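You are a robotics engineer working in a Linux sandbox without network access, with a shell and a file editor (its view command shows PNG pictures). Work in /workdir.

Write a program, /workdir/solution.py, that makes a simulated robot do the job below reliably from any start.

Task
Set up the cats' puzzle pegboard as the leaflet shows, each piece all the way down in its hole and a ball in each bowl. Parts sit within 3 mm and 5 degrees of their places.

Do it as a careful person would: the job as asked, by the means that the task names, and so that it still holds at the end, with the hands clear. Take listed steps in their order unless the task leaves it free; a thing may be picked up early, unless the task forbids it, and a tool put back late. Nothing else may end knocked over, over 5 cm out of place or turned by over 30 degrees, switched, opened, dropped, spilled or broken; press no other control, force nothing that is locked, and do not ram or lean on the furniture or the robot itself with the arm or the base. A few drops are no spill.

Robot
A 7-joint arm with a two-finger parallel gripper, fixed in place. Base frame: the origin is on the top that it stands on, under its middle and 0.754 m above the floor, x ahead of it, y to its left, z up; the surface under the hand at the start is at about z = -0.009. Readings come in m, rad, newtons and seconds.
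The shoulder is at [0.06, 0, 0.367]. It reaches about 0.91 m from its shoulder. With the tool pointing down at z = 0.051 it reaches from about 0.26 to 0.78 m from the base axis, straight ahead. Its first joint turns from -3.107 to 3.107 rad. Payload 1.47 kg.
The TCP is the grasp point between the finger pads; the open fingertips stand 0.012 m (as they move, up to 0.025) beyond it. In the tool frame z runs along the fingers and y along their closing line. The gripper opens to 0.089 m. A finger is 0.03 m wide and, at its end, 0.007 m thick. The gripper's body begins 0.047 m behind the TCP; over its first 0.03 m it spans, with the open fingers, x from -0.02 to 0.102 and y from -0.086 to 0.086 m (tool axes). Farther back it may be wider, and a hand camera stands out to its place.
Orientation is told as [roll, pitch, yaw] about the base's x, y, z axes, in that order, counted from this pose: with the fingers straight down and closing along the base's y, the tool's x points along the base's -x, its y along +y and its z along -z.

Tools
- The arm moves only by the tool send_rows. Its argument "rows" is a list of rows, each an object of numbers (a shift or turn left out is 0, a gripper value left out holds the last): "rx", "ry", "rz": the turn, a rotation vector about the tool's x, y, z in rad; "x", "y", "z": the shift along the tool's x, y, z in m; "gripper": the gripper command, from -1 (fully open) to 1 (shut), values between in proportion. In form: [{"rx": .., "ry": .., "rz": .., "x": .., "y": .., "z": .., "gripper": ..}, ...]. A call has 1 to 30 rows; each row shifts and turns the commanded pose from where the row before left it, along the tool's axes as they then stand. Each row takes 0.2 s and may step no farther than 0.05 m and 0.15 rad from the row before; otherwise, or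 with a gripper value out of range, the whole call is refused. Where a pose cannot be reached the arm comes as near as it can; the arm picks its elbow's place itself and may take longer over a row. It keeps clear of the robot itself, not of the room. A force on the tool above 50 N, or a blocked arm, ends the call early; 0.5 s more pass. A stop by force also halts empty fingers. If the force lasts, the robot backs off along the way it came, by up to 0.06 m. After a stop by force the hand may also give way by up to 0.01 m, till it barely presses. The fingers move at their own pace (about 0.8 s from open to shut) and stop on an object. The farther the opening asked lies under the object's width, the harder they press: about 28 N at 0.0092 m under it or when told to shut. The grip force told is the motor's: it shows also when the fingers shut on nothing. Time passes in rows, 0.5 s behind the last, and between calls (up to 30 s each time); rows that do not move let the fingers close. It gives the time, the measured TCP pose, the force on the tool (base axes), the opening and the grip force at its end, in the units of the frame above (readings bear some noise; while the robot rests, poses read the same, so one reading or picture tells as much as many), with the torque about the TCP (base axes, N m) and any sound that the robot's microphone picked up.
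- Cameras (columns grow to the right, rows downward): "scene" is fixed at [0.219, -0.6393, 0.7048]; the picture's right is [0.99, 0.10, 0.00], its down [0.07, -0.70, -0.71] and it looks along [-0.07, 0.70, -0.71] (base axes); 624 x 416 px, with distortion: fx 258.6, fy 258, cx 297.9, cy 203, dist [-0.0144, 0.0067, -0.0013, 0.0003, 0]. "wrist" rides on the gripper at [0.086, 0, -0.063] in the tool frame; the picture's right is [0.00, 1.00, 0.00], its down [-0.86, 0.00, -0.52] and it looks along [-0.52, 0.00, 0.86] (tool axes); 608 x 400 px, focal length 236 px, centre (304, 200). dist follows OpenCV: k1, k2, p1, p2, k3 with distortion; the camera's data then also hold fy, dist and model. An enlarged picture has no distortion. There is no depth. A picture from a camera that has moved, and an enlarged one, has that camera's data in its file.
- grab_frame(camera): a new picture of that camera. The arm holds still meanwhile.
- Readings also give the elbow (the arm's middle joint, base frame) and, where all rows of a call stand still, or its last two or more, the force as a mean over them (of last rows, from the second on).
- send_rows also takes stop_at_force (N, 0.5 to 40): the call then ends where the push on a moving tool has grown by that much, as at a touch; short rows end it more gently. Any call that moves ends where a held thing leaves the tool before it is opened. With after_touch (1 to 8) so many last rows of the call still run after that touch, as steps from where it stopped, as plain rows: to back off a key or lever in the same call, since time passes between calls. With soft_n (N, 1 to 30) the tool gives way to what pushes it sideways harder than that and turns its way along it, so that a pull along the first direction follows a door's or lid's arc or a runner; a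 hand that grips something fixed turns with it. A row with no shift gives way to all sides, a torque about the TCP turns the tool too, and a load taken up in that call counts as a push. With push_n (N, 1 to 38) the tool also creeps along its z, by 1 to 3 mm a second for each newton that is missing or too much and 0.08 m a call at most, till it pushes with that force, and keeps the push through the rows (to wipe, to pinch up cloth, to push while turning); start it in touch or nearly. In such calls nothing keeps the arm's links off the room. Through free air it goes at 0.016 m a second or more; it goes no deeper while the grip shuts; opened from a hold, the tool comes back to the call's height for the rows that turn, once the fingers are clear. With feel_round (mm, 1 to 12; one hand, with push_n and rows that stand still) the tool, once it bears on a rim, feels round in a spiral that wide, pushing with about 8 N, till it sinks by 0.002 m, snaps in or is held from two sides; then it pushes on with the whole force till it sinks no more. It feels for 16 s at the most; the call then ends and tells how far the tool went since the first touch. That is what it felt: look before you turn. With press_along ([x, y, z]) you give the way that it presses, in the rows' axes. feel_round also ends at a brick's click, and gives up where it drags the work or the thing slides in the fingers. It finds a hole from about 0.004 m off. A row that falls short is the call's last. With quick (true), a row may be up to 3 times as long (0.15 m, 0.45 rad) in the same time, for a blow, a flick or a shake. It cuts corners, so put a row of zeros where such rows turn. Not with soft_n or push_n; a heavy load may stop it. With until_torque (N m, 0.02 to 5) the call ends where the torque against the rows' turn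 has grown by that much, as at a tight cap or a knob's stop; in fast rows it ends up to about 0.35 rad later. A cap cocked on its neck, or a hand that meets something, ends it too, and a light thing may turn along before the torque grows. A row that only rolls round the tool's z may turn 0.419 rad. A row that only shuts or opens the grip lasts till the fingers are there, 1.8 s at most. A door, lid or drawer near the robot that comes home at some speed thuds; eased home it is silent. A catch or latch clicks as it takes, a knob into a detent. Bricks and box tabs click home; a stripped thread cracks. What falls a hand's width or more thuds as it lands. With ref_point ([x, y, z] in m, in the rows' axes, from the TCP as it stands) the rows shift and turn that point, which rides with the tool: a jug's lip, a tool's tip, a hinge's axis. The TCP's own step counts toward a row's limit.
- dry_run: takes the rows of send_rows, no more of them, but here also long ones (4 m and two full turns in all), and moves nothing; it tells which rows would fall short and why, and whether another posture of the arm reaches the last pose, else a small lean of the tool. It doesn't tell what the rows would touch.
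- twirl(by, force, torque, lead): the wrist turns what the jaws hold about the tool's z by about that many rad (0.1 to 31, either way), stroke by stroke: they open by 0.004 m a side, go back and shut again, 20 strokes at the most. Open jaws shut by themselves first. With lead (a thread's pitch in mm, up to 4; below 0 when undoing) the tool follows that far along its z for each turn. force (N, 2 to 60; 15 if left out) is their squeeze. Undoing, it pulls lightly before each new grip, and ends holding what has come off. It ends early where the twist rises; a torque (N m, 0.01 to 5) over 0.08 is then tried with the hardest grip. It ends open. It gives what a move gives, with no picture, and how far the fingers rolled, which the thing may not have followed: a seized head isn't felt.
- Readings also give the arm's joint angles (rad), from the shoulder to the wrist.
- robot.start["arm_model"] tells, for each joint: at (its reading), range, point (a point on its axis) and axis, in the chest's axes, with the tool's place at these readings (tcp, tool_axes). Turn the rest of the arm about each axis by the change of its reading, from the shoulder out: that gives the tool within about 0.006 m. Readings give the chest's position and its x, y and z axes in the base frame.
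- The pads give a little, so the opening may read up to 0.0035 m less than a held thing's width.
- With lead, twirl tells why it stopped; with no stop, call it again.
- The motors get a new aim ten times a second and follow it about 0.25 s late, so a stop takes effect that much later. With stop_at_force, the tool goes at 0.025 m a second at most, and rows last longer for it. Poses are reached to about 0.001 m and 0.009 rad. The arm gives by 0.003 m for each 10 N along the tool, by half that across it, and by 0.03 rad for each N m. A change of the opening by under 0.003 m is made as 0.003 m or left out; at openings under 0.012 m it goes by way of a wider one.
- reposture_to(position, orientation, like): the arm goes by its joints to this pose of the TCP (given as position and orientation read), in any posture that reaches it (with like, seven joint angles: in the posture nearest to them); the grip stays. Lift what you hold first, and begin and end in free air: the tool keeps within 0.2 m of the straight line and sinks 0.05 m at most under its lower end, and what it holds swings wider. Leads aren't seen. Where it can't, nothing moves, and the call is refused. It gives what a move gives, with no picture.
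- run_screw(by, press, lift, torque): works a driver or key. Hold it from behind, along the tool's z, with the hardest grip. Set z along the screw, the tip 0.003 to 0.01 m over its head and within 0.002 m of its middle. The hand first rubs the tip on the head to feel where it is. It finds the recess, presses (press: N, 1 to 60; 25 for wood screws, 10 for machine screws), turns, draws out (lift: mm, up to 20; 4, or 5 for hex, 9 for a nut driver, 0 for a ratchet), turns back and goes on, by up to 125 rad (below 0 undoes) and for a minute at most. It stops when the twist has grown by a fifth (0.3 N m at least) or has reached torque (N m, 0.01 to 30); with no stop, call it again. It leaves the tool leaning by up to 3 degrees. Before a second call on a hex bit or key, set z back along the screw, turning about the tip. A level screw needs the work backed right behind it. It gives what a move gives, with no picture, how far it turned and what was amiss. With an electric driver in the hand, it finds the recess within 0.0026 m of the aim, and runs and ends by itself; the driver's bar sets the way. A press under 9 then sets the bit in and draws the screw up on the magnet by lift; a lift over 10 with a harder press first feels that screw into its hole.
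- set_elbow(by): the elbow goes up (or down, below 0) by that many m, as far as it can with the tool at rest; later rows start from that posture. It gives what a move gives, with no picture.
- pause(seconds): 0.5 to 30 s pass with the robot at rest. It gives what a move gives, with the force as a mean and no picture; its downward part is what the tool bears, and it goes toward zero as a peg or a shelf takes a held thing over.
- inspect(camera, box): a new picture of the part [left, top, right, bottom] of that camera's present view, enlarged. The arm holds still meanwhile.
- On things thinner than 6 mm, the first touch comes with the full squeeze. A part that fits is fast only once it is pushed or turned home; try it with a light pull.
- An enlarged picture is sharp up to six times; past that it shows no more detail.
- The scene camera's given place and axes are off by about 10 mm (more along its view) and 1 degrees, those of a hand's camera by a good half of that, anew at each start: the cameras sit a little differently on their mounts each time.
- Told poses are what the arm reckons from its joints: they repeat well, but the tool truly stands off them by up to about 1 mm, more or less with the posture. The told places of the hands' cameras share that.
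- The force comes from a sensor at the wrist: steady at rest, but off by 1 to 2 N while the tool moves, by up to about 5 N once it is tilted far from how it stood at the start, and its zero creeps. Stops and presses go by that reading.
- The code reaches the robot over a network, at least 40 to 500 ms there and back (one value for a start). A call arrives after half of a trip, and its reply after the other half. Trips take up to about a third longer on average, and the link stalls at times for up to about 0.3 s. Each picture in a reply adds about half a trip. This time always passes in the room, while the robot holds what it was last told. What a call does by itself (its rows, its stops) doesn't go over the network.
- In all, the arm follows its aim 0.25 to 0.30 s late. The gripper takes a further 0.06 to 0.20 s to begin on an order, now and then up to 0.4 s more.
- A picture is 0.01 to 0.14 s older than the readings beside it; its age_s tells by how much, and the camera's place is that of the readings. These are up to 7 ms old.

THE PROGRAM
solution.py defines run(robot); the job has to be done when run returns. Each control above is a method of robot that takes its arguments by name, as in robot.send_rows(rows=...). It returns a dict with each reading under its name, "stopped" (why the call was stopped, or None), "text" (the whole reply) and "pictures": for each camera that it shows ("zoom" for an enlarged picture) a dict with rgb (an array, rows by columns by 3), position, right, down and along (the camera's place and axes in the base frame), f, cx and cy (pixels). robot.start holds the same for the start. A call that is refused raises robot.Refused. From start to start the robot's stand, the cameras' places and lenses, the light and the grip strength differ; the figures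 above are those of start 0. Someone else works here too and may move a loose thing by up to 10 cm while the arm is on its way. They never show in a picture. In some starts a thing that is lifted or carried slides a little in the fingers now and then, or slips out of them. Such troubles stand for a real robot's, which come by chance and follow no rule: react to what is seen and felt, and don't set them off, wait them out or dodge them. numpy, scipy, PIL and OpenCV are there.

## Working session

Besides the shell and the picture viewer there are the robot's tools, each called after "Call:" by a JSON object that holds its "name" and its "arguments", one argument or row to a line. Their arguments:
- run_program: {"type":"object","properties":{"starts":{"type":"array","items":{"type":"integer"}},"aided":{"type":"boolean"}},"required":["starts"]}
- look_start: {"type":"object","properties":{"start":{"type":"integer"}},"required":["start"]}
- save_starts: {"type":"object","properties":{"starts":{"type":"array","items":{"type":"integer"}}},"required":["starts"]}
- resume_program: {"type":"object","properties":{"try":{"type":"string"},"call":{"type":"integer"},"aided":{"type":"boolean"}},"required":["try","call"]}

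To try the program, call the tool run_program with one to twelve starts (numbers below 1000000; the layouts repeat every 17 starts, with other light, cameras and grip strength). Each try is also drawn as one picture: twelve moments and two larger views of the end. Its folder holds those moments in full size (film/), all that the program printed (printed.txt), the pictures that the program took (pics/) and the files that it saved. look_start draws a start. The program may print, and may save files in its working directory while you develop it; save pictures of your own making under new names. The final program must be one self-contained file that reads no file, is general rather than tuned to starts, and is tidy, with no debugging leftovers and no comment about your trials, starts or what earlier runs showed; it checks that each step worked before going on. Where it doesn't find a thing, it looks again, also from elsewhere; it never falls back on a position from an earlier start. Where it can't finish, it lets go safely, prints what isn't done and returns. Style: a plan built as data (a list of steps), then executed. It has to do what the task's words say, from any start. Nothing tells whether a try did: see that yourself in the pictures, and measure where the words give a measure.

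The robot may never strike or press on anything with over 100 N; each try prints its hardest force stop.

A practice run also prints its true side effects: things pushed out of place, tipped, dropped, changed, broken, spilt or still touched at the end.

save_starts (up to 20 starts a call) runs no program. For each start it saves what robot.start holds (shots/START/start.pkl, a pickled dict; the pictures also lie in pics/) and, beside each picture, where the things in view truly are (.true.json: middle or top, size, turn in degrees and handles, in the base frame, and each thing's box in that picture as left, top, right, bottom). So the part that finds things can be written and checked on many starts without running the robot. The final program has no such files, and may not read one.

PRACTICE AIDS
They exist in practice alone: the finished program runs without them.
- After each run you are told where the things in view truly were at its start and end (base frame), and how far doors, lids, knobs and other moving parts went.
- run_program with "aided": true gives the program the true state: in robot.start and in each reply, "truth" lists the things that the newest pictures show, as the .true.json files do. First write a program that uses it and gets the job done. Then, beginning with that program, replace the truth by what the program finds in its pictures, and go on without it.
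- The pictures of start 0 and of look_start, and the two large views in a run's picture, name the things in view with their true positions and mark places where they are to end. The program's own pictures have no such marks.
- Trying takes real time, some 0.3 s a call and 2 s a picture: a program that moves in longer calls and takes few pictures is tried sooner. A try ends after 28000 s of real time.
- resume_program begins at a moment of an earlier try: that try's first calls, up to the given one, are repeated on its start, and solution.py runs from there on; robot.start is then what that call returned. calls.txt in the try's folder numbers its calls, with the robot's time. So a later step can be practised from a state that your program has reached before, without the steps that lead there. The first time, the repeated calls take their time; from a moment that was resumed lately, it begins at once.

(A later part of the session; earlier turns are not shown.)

Call:
{"name": "run_program", "arguments": {
  "starts": [0,1,2,3,4,5,7,9,10,12,13,14],
  "aided": true
}}

```text
start 0: the program ran to its end; ended at 68 s after 42 calls; force stops 0; side effects: none; picture: runs/014_start0/film.png
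truly, at the start (base frame, m): wavy rib middle [0.549, 0.052, 0.019], turned -132.0 degrees; wavy rib middle [0.176, -0.367, 0.019], turned -132.0 degrees; short cone middle [0.067, -0.189, 0.021], turned -132.0 degrees; short cone middle [0.027, -0.234, 0.021], turned -132.0 degrees; short cone middle [-0.013, -0.278, 0.021], turned -132.0 degrees; paw bowl middle [0.462, 0.059, 0.022], turned -132.0 degrees; paw bowl middle [0.479, 0.146, 0.022], turned -132.0 degrees; paw bowl middle [0.563, 0.173, 0.022], turned -132.0 degrees; arched tunnel middle [0.127, -0.323, 0.029], turned -132.0 degrees; tall cone middle [0.114, -0.231, 0.033], turned -132.0 degrees; tall cone middle [0.074, -0.275, 0.033], turned -132.0 degrees; tall cone middle [0.034, -0.32, 0.033], turned -132.0 degrees; toadstool peg middle [0.404, 0.107, 0.029], turned -132.0 degrees; rattle ball middle [0.379, 0.169, 0.016], turned -132.0 degrees; rattle ball middle [0.42, 0.216, 0.016], turned -132.0 degrees; rattle ball middle [0.461, 0.262, 0.016], turned -132.0 degrees
truly, at the end (base frame, m): wavy rib middle [0.549, 0.052, 0.019], turned -132.0 degrees; wavy rib middle [0.176, -0.367, 0.019], turned -132.0 degrees; short cone middle [0.067, -0.189, 0.021], turned -132.0 degrees; short cone middle [0.027, -0.234, 0.021], turned -132.0 degrees; short cone middle [-0.013, -0.278, 0.021], turned -132.0 degrees; paw bowl middle [0.462, 0.059, 0.022], turned -132.0 degrees; paw bowl middle [0.479, 0.146, 0.022], turned -132.0 degrees; paw bowl middle [0.563, 0.173, 0.022], turned -132.0 degrees; arched tunnel middle [0.128, -0.324, 0.029], turned -132.0 degrees; tall cone middle [0.114, -0.231, 0.033], turned -132.0 degrees; tall cone middle [0.074, -0.275, 0.033], turned -132.0 degrees;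 tall cone middle [0.034, -0.32, 0.033], turned -132.0 degrees; toadstool peg middle [0.404, 0.107, 0.029], turned -132.0 degrees; rattle ball middle [0.379, 0.169, 0.016], turned -132.0 degrees; rattle ball middle [0.42, 0.216, 0.016], turned -132.0 degrees; rattle ball middle [0.461, 0.262, 0.016], turned -132.0 degrees
CRASH

start 1: the program ran to its end; ended at 592 s after 322 calls; force stops 0; side effects: none; picture: runs/014_start1/film.png
truly, at the start (base frame, m): wavy rib middle [0.318, -0.738, 0.021], turned 141.0 degrees; wavy rib middle [-0.115, -0.382, 0.021], turned 141.0 degrees; short cone middle [0.058, -0.266, 0.023], turned 141.0 degrees; short cone middle [0.012, -0.228, 0.023], turned 141.0 degrees; short cone middle [-0.034, -0.19, 0.023], turned 141.0 degrees; paw bowl middle [0.322, -0.651, 0.024], turned 141.0 degrees; paw bowl middle [0.409, -0.664, 0.024], turned 141.0 degrees; paw bowl middle [0.44, -0.747, 0.024], turned 141.0 degrees; arched tunnel middle [-0.074, -0.332, 0.031], turned 141.0 degrees; tall cone middle [0.018, -0.315, 0.035], turned 141.0 degrees; tall cone middle [-0.028, -0.277, 0.035], turned 141.0 degrees; tall cone middle [-0.074, -0.239, 0.035], turned 141.0 degrees; toadstool peg middle [0.367, -0.591, 0.031], turned 141.0 degrees; rattle ball middle [0.429, -0.564, 0.017], turned 141.0 degrees; rattle ball middle [0.477, -0.603, 0.017], turned 141.0 degrees; rattle ball middle [0.525, -0.642, 0.017], turned 141.0 degrees
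truly, at the end (base frame, m): wavy rib middle [0.181, -0.495, 0.026], turned 51.0 degrees; wavy rib middle [0.293, -0.484, 0.026], turned -39.0 degrees; short cone middle [0.119, -0.445, 0.028], turned 179.0 degrees; short cone middle [0.124, -0.501, 0.028], turned -157.0 degrees; short cone middle [0.057, -0.39, 0.033], turned 152.0 degrees; paw bowl middle [0.273, -0.571, 0.029], turned 140.0 degrees; paw bowl middle [0.223, -0.633, 0.029], turned 129.0 degrees; paw bowl middle [0.161, -0.583, 0.029], turned 109.0 degrees; arched tunnel middle [0.138, -0.357, 0.036], turned 141.0 degrees; tall cone middle [0.062, -0.45, 0.04], turned 164.0 degrees; tall cone middle [0.068, -0.507, 0.04], turned 129.0 degrees; tall cone middle [0.006, -0.456, 0.04], turned 104.0 degrees; toadstool peg middle [0.212, -0.521, 0.036], turned 174.0 degrees; rattle ball middle [0.273, -0.571, 0.036], turned 50.0 degrees; rattle ball middle [0.223, -0.633, 0.036], turned 129.0 degrees; rattle ball middle [0.161, -0.583, 0.036], turned 116.0 degrees
[322] PRINT Not done: []

start 2: the program ran to its end; ended at 692 s after 478 calls; force stops 0; side effects: none; picture: runs/014_start2/film.png
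truly, at the start (base frame, m): wavy rib middle [0.407, 0.359, 0.025], turned -94.0 degrees; wavy rib middle [0.368, -0.199, 0.025], turned -94.0 degrees; short cone middle [0.172, -0.126, 0.027], turned -94.0 degrees; short cone middle [0.168, -0.186, 0.027], turned -94.0 degrees; short cone middle [0.164, -0.245, 0.027], turned -94.0 degrees; paw bowl middle [0.333, 0.312, 0.028], turned -94.0 degrees; paw bowl middle [0.293, 0.391, 0.028], turned -94.0 degrees; paw bowl middle [0.344, 0.464, 0.028], turned -94.0 degrees; arched tunnel middle [0.303, -0.195, 0.035], turned -94.0 degrees; tall cone middle [0.235, -0.13, 0.039], turned -94.0 degrees; tall cone middle [0.231, -0.19, 0.039], turned -94.0 degrees; tall cone middle [0.227, -0.25, 0.039], turned -94.0 degrees; toadstool peg middle [0.258, 0.314, 0.035], turned -94.0 degrees; rattle ball middle [0.2, 0.348, 0.021], turned -94.0 degrees; rattle ball middle [0.205, 0.41, 0.021], turned -94.0 degrees; rattle ball middle [0.209, 0.472, 0.021], turned -94.0 degrees
truly, at the end (base frame, m): wavy rib middle [0.287, 0.107, 0.029], turned 176.0 degrees; wavy rib middle [0.213, 0.191, 0.029], turned 87.0 degrees; short cone middle [0.277, -0.053, 0.031], turned -45.0 degrees; short cone middle [0.282, 0.027, 0.031], turned -59.0 degrees; short cone middle [0.324, 0.064, 0.031], turned 61.0 degrees; paw bowl middle [0.295, 0.226, 0.032], turned -99.0 degrees; paw bowl middle [0.375, 0.221, 0.032], turned -118.0 degrees; paw bowl middle [0.369, 0.141, 0.032], turned -128.0 degrees; arched tunnel middle [0.2, -0.008, 0.039], turned 86.0 degrees; tall cone middle [0.356, -0.058, 0.043], turned -38.0 degrees; tall cone middle [0.319, -0.016, 0.043], turned -64.0 degrees; tall cone middle [0.362, 0.022, 0.043],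 turned -34.0 degrees; toadstool peg middle [0.29, 0.146, 0.039], turned -74.0 degrees; rattle ball middle [0.295, 0.226, 0.04], turned 36.0 degrees; rattle ball middle [0.375, 0.221, 0.04], turned -116.0 degrees; rattle ball middle [0.369, 0.141, 0.04], turned -116.0 degrees
[478] PRINT Not done: []

start 3: the program ran to its end; ended at 706 s after 382 calls; force stops 0; side effects: none; picture: runs/014_start3/film.png
truly, at the start (base frame, m): wavy rib middle [0.383, 0.281, 0.021], turned -91.0 degrees; wavy rib middle [0.376, -0.279, 0.021], turned -91.0 degrees; short cone middle [0.177, -0.216, 0.023], turned -91.0 degrees; short cone middle [0.176, -0.276, 0.023], turned -91.0 degrees; short cone middle [0.175, -0.336, 0.023], turned -91.0 degrees; paw bowl middle [0.312, 0.23, 0.024], turned -91.0 degrees; paw bowl middle [0.268, 0.307, 0.024], turned -91.0 degrees; paw bowl middle [0.314, 0.382, 0.024], turned -91.0 degrees; arched tunnel middle [0.311, -0.278, 0.031], turned -91.0 degrees; tall cone middle [0.24, -0.217, 0.035], turned -91.0 degrees; tall cone middle [0.239, -0.277, 0.035], turned -91.0 degrees; tall cone middle [0.238, -0.337, 0.035], turned -91.0 degrees; toadstool peg middle [0.237, 0.228, 0.031], turned -91.0 degrees; rattle ball middle [0.178, 0.259, 0.017], turned -91.0 degrees; rattle ball middle [0.179, 0.321, 0.017], turned -91.0 degrees; rattle ball middle [0.179, 0.383, 0.017], turned -91.0 degrees
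truly, at the end (base frame, m): wavy rib middle [0.2, 0.104, 0.025], turned -91.0 degrees; wavy rib middle [0.279, 0.023, 0.025], turned 0.0 degrees; short cone middle [0.277, -0.137, 0.027], turned -91.0 degrees; short cone middle [0.278, -0.057, 0.027], turned -53.0 degrees; short cone middle [0.319, -0.017, 0.027], turned -84.0 degrees; paw bowl middle [0.28, 0.142, 0.028], turned -100.0 degrees; paw bowl middle [0.36, 0.142, 0.028], turned -123.0 degrees; paw bowl middle [0.359, 0.062, 0.028], turned -122.0 degrees; arched tunnel middle [0.198, -0.097, 0.035], turned -91.0 degrees; tall cone middle [0.318, -0.098, 0.039], turned -61.0 degrees; tall cone middle [0.358, -0.058, 0.039], turned -45.0 degrees; tall cone middle [0.357, -0.138, 0.039], turned -39.0 degrees; toadstool peg middle [0.279, 0.063, 0.035], turned -68.0 degrees; rattle ball middle [0.28, 0.142, 0.036], turned -141.0 degrees; rattle ball middle [0.36, 0.142, 0.036], turned -129.0 degrees; rattle ball middle [0.359, 0.062, 0.036], turned -162.0 degrees
[382] PRINT Not done: []

start 4: the program ran to its end; ended at 690 s after 359 calls; force stops 0; side effects: none; picture: runs/014_start4/film.png
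truly, at the start (base frame, m): wavy rib middle [0.742, -0.389, 0.021], turned 175.0 degrees; wavy rib middle [0.184, -0.34, 0.021], turned 175.0 degrees; short cone middle [0.262, -0.146, 0.023], turned 175.0 degrees; short cone middle [0.202, -0.14, 0.023], turned 175.0 degrees; short cone middle [0.142, -0.135, 0.023], turned 175.0 degrees; paw bowl middle [0.696, -0.314, 0.024], turned 175.0 degrees; paw bowl middle [0.776, -0.276, 0.024], turned 175.0 degrees; paw bowl middle [0.848, -0.328, 0.024], turned 175.0 degrees; arched tunnel middle [0.19, -0.275, 0.031], turned 175.0 degrees; tall cone middle [0.256, -0.208, 0.035], turned 175.0 degrees; tall cone middle [0.196, -0.203, 0.035], turned 175.0 degrees; tall cone middle [0.136, -0.198, 0.035], turned 175.0 degrees; toadstool peg middle [0.7, -0.239, 0.031], turned 175.0 degrees; rattle ball middle [0.735, -0.182, 0.017], turned 175.0 degrees; rattle ball middle [0.797, -0.188, 0.017], turned 175.0 degrees; rattle ball middle [0.859, -0.193, 0.017], turned 175.0 degrees
truly, at the end (base frame, m): wavy rib middle [0.493, -0.266, 0.025], turned 85.0 degrees; wavy rib middle [0.58, -0.193, 0.025], turned -5.0 degrees; short cone middle [0.45, -0.302, 0.027], turned -157.0 degrees; short cone middle [0.413, -0.259, 0.027], turned 168.0 degrees; short cone middle [0.333, -0.253, 0.027], turned -169.0 degrees; paw bowl middle [0.613, -0.277, 0.028], turned 174.0 degrees; paw bowl middle [0.606, -0.357, 0.028], turned 145.0 degrees; paw bowl middle [0.526, -0.349, 0.028], turned 131.0 degrees; arched tunnel middle [0.19, -0.275, 0.031], turned 175.0 degrees; tall cone middle [0.37, -0.296, 0.039], turned 163.0 degrees; tall cone middle [0.406, -0.339, 0.039], turned -173.0 degrees; tall cone middle [0.326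, -0.332, 0.039], turned 178.0 degrees; toadstool peg middle [0.533, -0.269, 0.035], turned -164.0 degrees; rattle ball middle [0.613, -0.277, 0.036], turned -178.0 degrees; rattle ball middle [0.606, -0.357, 0.036], turned 99.0 degrees; rattle ball middle [0.526, -0.349, 0.036], turned -142.0 degrees
[41] PRINT arched tunnel at column 7, row 1: it is not where it was seen
[75] PRINT wavy rib at column 4, row 3: it is not in the fingers
[86] PRINT arched tunnel at column 7, row 1: it is not where it was seen
[359] PRINT Not done: ['arched tunnel at column 7, row 1']

start 5: the program ran to its end; ended at 522 s after 316 calls; force stops 0; side effects: none; picture: runs/014_start5/film.png
truly, at the start (base frame, m): wavy rib middle [0.669, -0.428, 0.025], turned 176.0 degrees; wavy rib middle [0.111, -0.388, 0.025], turned 176.0 degrees; short cone middle [0.184, -0.193, 0.027], turned 176.0 degrees; short cone middle [0.125, -0.189, 0.027], turned 176.0 degrees; short cone middle [0.065, -0.184, 0.027], turned 176.0 degrees; paw bowl middle [0.622, -0.354, 0.028], turned 176.0 degrees; paw bowl middle [0.701, -0.315, 0.028], turned 176.0 degrees; paw bowl middle [0.774, -0.365, 0.028], turned 176.0 degrees; arched tunnel middle [0.115, -0.323, 0.035], turned 176.0 degrees; tall cone middle [0.18, -0.256, 0.039], turned 176.0 degrees; tall cone middle [0.12, -0.252, 0.039], turned 176.0 degrees; tall cone middle [0.06, -0.247, 0.039], turned 176.0 degrees; toadstool peg middle [0.624, -0.279, 0.035], turned 176.0 degrees; rattle ball middle [0.659, -0.221, 0.021], turned 176.0 degrees; rattle ball middle [0.72, -0.226, 0.021], turned 176.0 degrees; rattle ball middle [0.782, -0.23, 0.021], turned 176.0 degrees
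truly, at the end (base frame, m): wavy rib middle [0.417, -0.309, 0.029], turned 86.0 degrees; wavy rib middle [0.502, -0.236, 0.029], turned -4.0 degrees; short cone middle [0.374, -0.346, 0.031], turned -130.0 degrees; short cone middle [0.337, -0.304, 0.031], turned -100.0 degrees; short cone middle [0.257, -0.298, 0.031], turned -137.0 degrees; paw bowl middle [0.537, -0.318, 0.032], turned 176.0 degrees; paw bowl middle [0.531, -0.398, 0.032], turned 163.0 degrees; paw bowl middle [0.451, -0.393, 0.032], turned 158.0 degrees; arched tunnel middle [0.303, -0.221, 0.039], turned 176.0 degrees; tall cone middle [0.294, -0.341, 0.043], turned 156.0 degrees; tall cone middle [0.252, -0.378, 0.043], turned 159.0 degrees; tall cone middle [0.331, -0.383, 0.043], turned 166.0 degrees; toadstool peg middle [0.456, -0.312, 0.039], turned -152.0 degrees; rattle ball middle [0.537, -0.318, 0.04], turned 114.0 degrees; rattle ball middle [0.531, -0.398, 0.04], turned 155.0 degrees; rattle ball middle [0.451, -0.393, 0.04], turned -141.0 degrees
[316] PRINT Not done: []

start 7: the program ran to its end; ended at 689 s after 402 calls; force stops 0; side effects: none; picture: runs/014_start7/film.png
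truly, at the start (base frame, m): wavy rib middle [0.41, 0.097, 0.022], turned -104.0 degrees; wavy rib middle [0.272, -0.446, 0.022], turned -104.0 degrees; short cone middle [0.093, -0.339, 0.024], turned -104.0 degrees; short cone middle [0.078, -0.397, 0.024], turned -104.0 degrees; short cone middle [0.063, -0.455, 0.024], turned -104.0 degrees; paw bowl middle [0.329, 0.063, 0.025], turned -104.0 degrees; paw bowl middle [0.304, 0.148, 0.025], turned -104.0 degrees; paw bowl middle [0.367, 0.211, 0.025], turned -104.0 degrees; arched tunnel middle [0.209, -0.43, 0.032], turned -104.0 degrees; tall cone middle [0.154, -0.354, 0.036], turned -104.0 degrees; tall cone middle [0.139, -0.412, 0.036], turned -104.0 degrees; tall cone middle [0.124, -0.471, 0.036], turned -104.0 degrees; toadstool peg middle [0.256, 0.079, 0.032], turned -104.0 degrees; rattle ball middle [0.205, 0.123, 0.018], turned -104.0 degrees; rattle ball middle [0.22, 0.183, 0.018], turned -104.0 degrees; rattle ball middle [0.236, 0.243, 0.018], turned -104.0 degrees
truly, at the end (base frame, m): wavy rib middle [0.191, -0.034, 0.034], turned -108.0 degrees; wavy rib middle [0.249, -0.13, 0.026], turned -14.0 degrees; short cone middle [0.208, -0.285, 0.028], turned -98.0 degrees; short cone middle [0.228, -0.207, 0.028], turned -54.0 degrees; short cone middle [0.277, -0.178, 0.028], turned -84.0 degrees; paw bowl middle [0.355, -0.034, 0.029], turned -124.0 degrees; paw bowl middle [0.278, -0.013, 0.029], turned -80.0 degrees; paw bowl middle [0.335, -0.111, 0.038], turned -82.0 degrees; arched tunnel middle [0.141, -0.226, 0.036], turned -105.0 degrees; tall cone middle [0.257, -0.256, 0.04], turned -36.0 degrees; tall cone middle [0.306, -0.227, 0.04], turned -68.0 degrees; tall cone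 middle [0.285, -0.304, 0.04], turned -90.0 degrees; toadstool peg middle [0.258, -0.091, 0.036], turned -166.0 degrees; rattle ball middle [0.351, -0.109, 0.038], turned -48.0 degrees; rattle ball middle [0.278, -0.013, 0.037], turned -7.0 degrees; rattle ball middle [0.355, -0.034, 0.037], turned -164.0 degrees
[64] PRINT wavy rib at column 2, row 1: it could not be carried over
[308] PRINT rattle ball at column 3, row 5: it did not get down to its bowl
[399] PRINT rattle ball at column 3, row 5: no such piece was found
[402] PRINT Not done: ['wavy rib at column 2, row 1', 'rattle ball at column 3, row 5']

start 9: the program ran to its end; ended at 687 s after 360 calls; force stops 1, the hardest at 75 N; side effects: none; picture: runs/014_start9/film.png
truly, at the start (base frame, m): wavy rib middle [0.476, 0.029, 0.028], turned -124.0 degrees; wavy rib middle [0.164, -0.436, 0.028], turned -124.0 degrees; short cone middle [0.031, -0.274, 0.03], turned -124.0 degrees; short cone middle [-0.002, -0.324, 0.03], turned -124.0 degrees; short cone middle [-0.035, -0.374, 0.03], turned -124.0 degrees; paw bowl middle [0.389, 0.025, 0.031], turned -124.0 degrees; paw bowl middle [0.394, 0.113, 0.031], turned -124.0 degrees; paw bowl middle [0.474, 0.151, 0.031], turned -124.0 degrees; arched tunnel middle [0.11, -0.399, 0.038], turned -124.0 degrees; tall cone middle [0.084, -0.309, 0.042], turned -124.0 degrees; tall cone middle [0.05, -0.359, 0.042], turned -124.0 degrees; tall cone middle [0.017, -0.409, 0.042], turned -124.0 degrees; toadstool peg middle [0.325, 0.065, 0.038], turned -124.0 degrees; rattle ball middle [0.292, 0.123, 0.024], turned -124.0 degrees; rattle ball middle [0.327, 0.174, 0.024], turned -124.0 degrees; rattle ball middle [0.361, 0.226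, 0.024], turned -124.0 degrees
truly, at the end (base frame, m): wavy rib middle [0.248, -0.13, 0.032], turned 146.0 degrees; wavy rib middle [0.227, -0.018, 0.032], turned -124.0 degrees; short cone middle [0.204, -0.196, 0.034], turned -98.0 degrees; short cone middle [0.26, -0.186, 0.034], turned -111.0 degrees; short cone middle [0.16, -0.263, 0.034], turned -75.0 degrees; paw bowl middle [0.382, -0.075, 0.035], turned -141.0 degrees; paw bowl middle [0.316, -0.03, 0.035], turned -176.0 degrees; paw bowl middle [0.337, -0.141, 0.035], turned -156.0 degrees; arched tunnel middle [0.115, -0.185, 0.042], turned -124.0 degrees; tall cone middle [0.27, -0.241, 0.046], turned -72.0 degrees; tall cone middle [0.215, -0.251, 0.046], turned -76.0 degrees; tall cone middle [0.226, -0.307, 0.046], turned -151.0 degrees; toadstool peg middle [0.271, -0.096, 0.042], turned -88.0 degrees; rattle ball middle [0.316, -0.03, 0.043], turned -175.0 degrees; rattle ball middle [0.337, -0.141, 0.043], turned 159.0 degrees; rattle ball middle [0.382, -0.075, 0.043], turned -169.0 degrees
[67] PRINT wavy rib at column 2, row 1: it is not in the fingers
[360] PRINT Not done: []

start 10: the program ran to its end; ended at 792 s after 541 calls; force stops 0; side effects: none; picture: runs/014_start10/film.png
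truly, at the start (base frame, m): wavy rib middle [0.355, 0.215, 0.02], turned -86.0 degrees; wavy rib middle [0.392, -0.344, 0.02], turned -86.0 degrees; short cone middle [0.188, -0.297, 0.022], turned -86.0 degrees; short cone middle [0.192, -0.357, 0.022], turned -86.0 degrees; short cone middle [0.196, -0.417, 0.022], turned -86.0 degrees; paw bowl middle [0.289, 0.158, 0.023], turned -86.0 degrees; paw bowl middle [0.239, 0.231, 0.023], turned -86.0 degrees; paw bowl middle [0.279, 0.31, 0.023], turned -86.0 degrees; arched tunnel middle [0.327, -0.348, 0.03], turned -86.0 degrees; tall cone middle [0.251, -0.293, 0.034], turned -86.0 degrees; tall cone middle [0.255, -0.353, 0.034], turned -86.0 degrees; tall cone middle [0.259, -0.413, 0.034], turned -86.0 degrees; toadstool peg middle [0.214, 0.15, 0.03], turned -86.0 degrees; rattle ball middle [0.152, 0.176, 0.017], turned -86.0 degrees; rattle ball middle [0.148, 0.238, 0.017], turned -86.0 degrees; rattle ball middle [0.144, 0.3, 0.017], turned -86.0 degrees
truly, at the end (base frame, m): wavy rib middle [0.273, -0.051, 0.025], turned -176.0 degrees; wavy rib middle [0.188, 0.023, 0.025], turned 94.0 degrees; short cone middle [0.315, -0.089, 0.027], turned -69.0 degrees; short cone middle [0.283, -0.211, 0.027], turned -60.0 degrees; short cone middle [0.278, -0.131, 0.027], turned 180.0 degrees; paw bowl middle [0.264, 0.068, 0.028], turned -43.0 degrees; paw bowl middle [0.344, 0.073, 0.028], turned -124.0 degrees; paw bowl middle [0.36, -0.004, 0.036], turned -38.0 degrees; arched tunnel middle [0.237, -0.178, 0.037], turned -86.0 degrees; tall cone middle [0.358, -0.126, 0.039], turned -52.0 degrees; tall cone middle [0.362, -0.205, 0.039], turned -74.0 degrees; tall cone middle [0.32, -0.169, 0.039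], turned -12.0 degrees; toadstool peg middle [0.27, -0.011, 0.035], turned 13.0 degrees; rattle ball middle [0.152, 0.176, 0.017], turned -88.0 degrees; rattle ball middle [0.264, 0.068, 0.036], turned -163.0 degrees; rattle ball middle [0.344, 0.073, 0.036], turned 179.0 degrees
[119] PRINT arched tunnel at column 7, row 1: no grasp reaches both a piece and its place
[461] PRINT rattle ball at column 3, row 5: it could not be carried over
[537] PRINT rattle ball at column 3, row 5: the fingers met something on their way to it
[541] PRINT Not done: ['arched tunnel at column 7, row 1', 'rattle ball at column 3, row 5']

start 12: the program ran to its end; ended at 684 s after 536 calls; force stops 0; side effects: none; picture: runs/014_start12/film.png
truly, at the start (base frame, m): wavy rib middle [0.408, 0.253, 0.023], turned -97.0 degrees; wavy rib middle [0.34, -0.303, 0.023], turned -97.0 degrees; short cone middle [0.149, -0.219, 0.025], turned -97.0 degrees; short cone middle [0.142, -0.279, 0.025], turned -97.0 degrees; short cone middle [0.135, -0.339, 0.025], turned -97.0 degrees; paw bowl middle [0.332, 0.21, 0.026], turned -97.0 degrees; paw bowl middle [0.296, 0.291, 0.026], turned -97.0 degrees; paw bowl middle [0.35, 0.361, 0.026], turned -97.0 degrees; arched tunnel middle [0.276, -0.295, 0.033], turned -97.0 degrees; tall cone middle [0.212, -0.227, 0.037], turned -97.0 degrees; tall cone middle [0.204, -0.287, 0.037], turned -97.0 degrees; tall cone middle [0.197, -0.346, 0.037], turned -97.0 degrees; toadstool peg middle [0.257, 0.216, 0.033], turned -97.0 degrees; rattle ball middle [0.201, 0.253, 0.019], turned -97.0 degrees; rattle ball middle [0.209, 0.314, 0.019], turned -97.0 degrees; rattle ball middle [0.216, 0.376, 0.019], turned -97.0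 degrees
truly, at the end (base frame, m): wavy rib middle [0.231, 0.112, 0.039], turned -91.0 degrees; wavy rib middle [0.277, 0.007, 0.027], turned -7.0 degrees; short cone middle [0.268, -0.073, 0.029], turned -109.0 degrees; short cone middle [0.258, -0.152, 0.029], turned -1.0 degrees; short cone middle [0.312, -0.038, 0.029], turned -73.0 degrees; paw bowl middle [0.371, 0.116, 0.03], turned -114.0 degrees; paw bowl middle [0.291, 0.126, 0.03], turned -119.0 degrees; paw bowl middle [0.361, 0.037, 0.03], turned -126.0 degrees; arched tunnel middle [0.276, -0.295, 0.033], turned -97.0 degrees; tall cone middle [0.347, -0.082, 0.041], turned -56.0 degrees; tall cone middle [0.337, -0.161, 0.041], turned -94.0 degrees; tall cone middle [0.302, -0.117, 0.041], turned -40.0 degrees; toadstool peg middle [0.282, 0.046, 0.037], turned -71.0 degrees; rattle ball middle [0.291, 0.126, 0.038], turned -98.0 degrees; rattle ball middle [0.371, 0.116, 0.038], turned 5.0 degrees; rattle ball middle [0.361, 0.037, 0.038], turned -79.0 degrees
[121] PRINT wavy rib at column 4, row 3: it is not where it was seen
[129] PRINT arched tunnel at column 7, row 1: it is not where it was seen
[293] PRINT wavy rib at column 2, row 1: no grasp reaches both a piece and its place
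[536] PRINT Not done: ['arched tunnel at column 7, row 1', 'wavy rib at column 2, row 1']

start 13: the program ran to its end; ended at 646 s after 410 calls; force stops 0; side effects: none; picture: runs/014_start13/film.png
truly, at the start (base frame, m): wavy rib middle [0.415, -0.669, 0.02], turned 150.0 degrees; wavy rib middle [-0.069, -0.387, 0.02], turned 150.0 degrees; short cone middle [0.083, -0.244, 0.022], turned 150.0 degrees; short cone middle [0.032, -0.214, 0.022], turned 150.0 degrees; short cone middle [-0.02, -0.184, 0.022], turned 150.0 degrees; paw bowl middle [0.405, -0.582, 0.023], turned 150.0 degrees; paw bowl middle [0.493, -0.581, 0.023], turned 150.0 degrees; paw bowl middle [0.536, -0.659, 0.023], turned 150.0 degrees; arched tunnel middle [-0.036, -0.33, 0.03], turned 150.0 degrees; tall cone middle [0.052, -0.298, 0.034], turned 150.0 degrees; tall cone middle [0.0, -0.268, 0.034], turned 150.0 degrees; tall cone middle [-0.052, -0.238, 0.034], turned 150.0 degrees; toadstool peg middle [0.44, -0.516, 0.03], turned 150.0 degrees; rattle ball middle [0.496, -0.479, 0.016], turned 150.0 degrees; rattle ball middle [0.55, -0.51, 0.016], turned 150.0 degrees; rattle ball middle [0.603, -0.541, 0.016], turned 150.0 degrees
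truly, at the end (base frame, m): wavy rib middle [0.241, -0.451, 0.024], turned 60.0 degrees; wavy rib middle [0.35, -0.423, 0.024], turned -30.0 degrees; short cone middle [0.186, -0.466, 0.026], turned -96.0 degrees; short cone middle [0.172, -0.411, 0.026], turned 97.0 degrees; short cone middle [0.103, -0.371, 0.026], turned 135.0 degrees; paw bowl middle [0.344, -0.512, 0.027], turned 150.0 degrees; paw bowl middle [0.304, -0.581, 0.027], turned 135.0 degrees; paw bowl middle [0.211, -0.529, 0.037], turned 158.0 degrees; arched tunnel middle [0.177, -0.322, 0.034], turned 150.0 degrees; tall cone middle [0.062, -0.44, 0.038], turned 107.0 degrees; tall cone middle [0.131, -0.48, 0.038], turned 126.0 degrees; tall cone middle [0.117, -0.425, 0.038], turned 168.0 degrees; toadstool peg middle [0.275, -0.472, 0.034], turned 178.0 degrees; rattle ball middle [0.344, -0.512, 0.035], turned 39.0 degrees; rattle ball middle [0.304, -0.581, 0.035], turned 131.0 degrees; rattle ball middle [0.204, -0.544, 0.036], turned 97.0 degrees
[322] PRINT rattle ball at column 3, row 5: it did not get down to its bowl
[406] PRINT rattle ball at column 3, row 5: the fingers met something on their way to it
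[410] PRINT Not done: ['paw bowl at column 3, row 5', 'rattle ball at column 3, row 5']

start 14: the program ran to its end; ended at 693 s after 358 calls; force stops 0; side effects: none; picture: runs/014_start14/film.png
truly, at the start (base frame, m): wavy rib middle [0.428, 0.208, 0.021], turned -102.0 degrees; wavy rib middle [0.311, -0.339, 0.021], turned -102.0 degrees; short cone middle [0.128, -0.239, 0.023], turned -102.0 degrees; short cone middle [0.116, -0.297, 0.023], turned -102.0 degrees; short cone middle [0.103, -0.356, 0.023], turned -102.0 degrees; paw bowl middle [0.349, 0.172, 0.024], turned -102.0 degrees; paw bowl middle [0.321, 0.256, 0.024], turned -102.0 degrees; paw bowl middle [0.381, 0.321, 0.024], turned -102.0 degrees; arched tunnel middle [0.248, -0.326, 0.031], turned -102.0 degrees; tall cone middle [0.19, -0.252, 0.035], turned -102.0 degrees; tall cone middle [0.177, -0.311, 0.035], turned -102.0 degrees; tall cone middle [0.165, -0.369, 0.035], turned -102.0 degrees; toadstool peg middle [0.275, 0.185, 0.031], turned -102.0 degrees; rattle ball middle [0.223, 0.227, 0.017], turned -102.0 degrees; rattle ball middle [0.236, 0.287, 0.017], turned -102.0 degrees; rattle ball middle [0.249, 0.348, 0.017], turned -102.0 degrees
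truly, at the end (base frame, m): wavy rib middle [0.276, -0.025, 0.025], turned 168.0 degrees; wavy rib middle [0.245, 0.023, 0.037], turned 54.0 degrees; short cone middle [0.199, -0.219, 0.011], turned -79.0 degrees; short cone middle [0.307, -0.072, 0.027], turned -85.0 degrees; short cone middle [0.26, -0.103, 0.027], turned -121.0 degrees; paw bowl middle [0.38, 0.075, 0.028], turned -120.0 degrees; paw bowl middle [0.301, 0.092, 0.028], turned -125.0 degrees; paw bowl middle [0.361, -0.002, 0.037], turned -165.0 degrees; arched tunnel middle [0.174, -0.125, 0.035], turned 78.0 degrees; tall cone middle [0.338, -0.12, 0.039], turned -49.0 degrees; tall cone middle [0.291, -0.15, 0.039], turned -67.0 degrees; tall cone middle [0.322, -0.198, 0.039], turned -50.0 degrees; toadstool peg middle [0.285, 0.014, 0.035], turned 161.0 degrees; rattle ball middle [0.373, -0.014, 0.037], turned -15.0 degrees; rattle ball middle [0.38, 0.075, 0.036], turned -152.0 degrees; rattle ball middle [0.301, 0.092, 0.036], turned -143.0 degrees
[222] PRINT short cone at column 8, row 3: no grasp reaches both a piece and its place
[335] PRINT rattle ball at column 3, row 5: it did not get down to its bowl
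[354] PRINT rattle ball at column 3, row 5: it did not get down to its bowl
[358] PRINT Not done: ['wavy rib at column 2, row 1', 'short cone at column 8, row 3', 'rattle ball at column 3, row 5']
```

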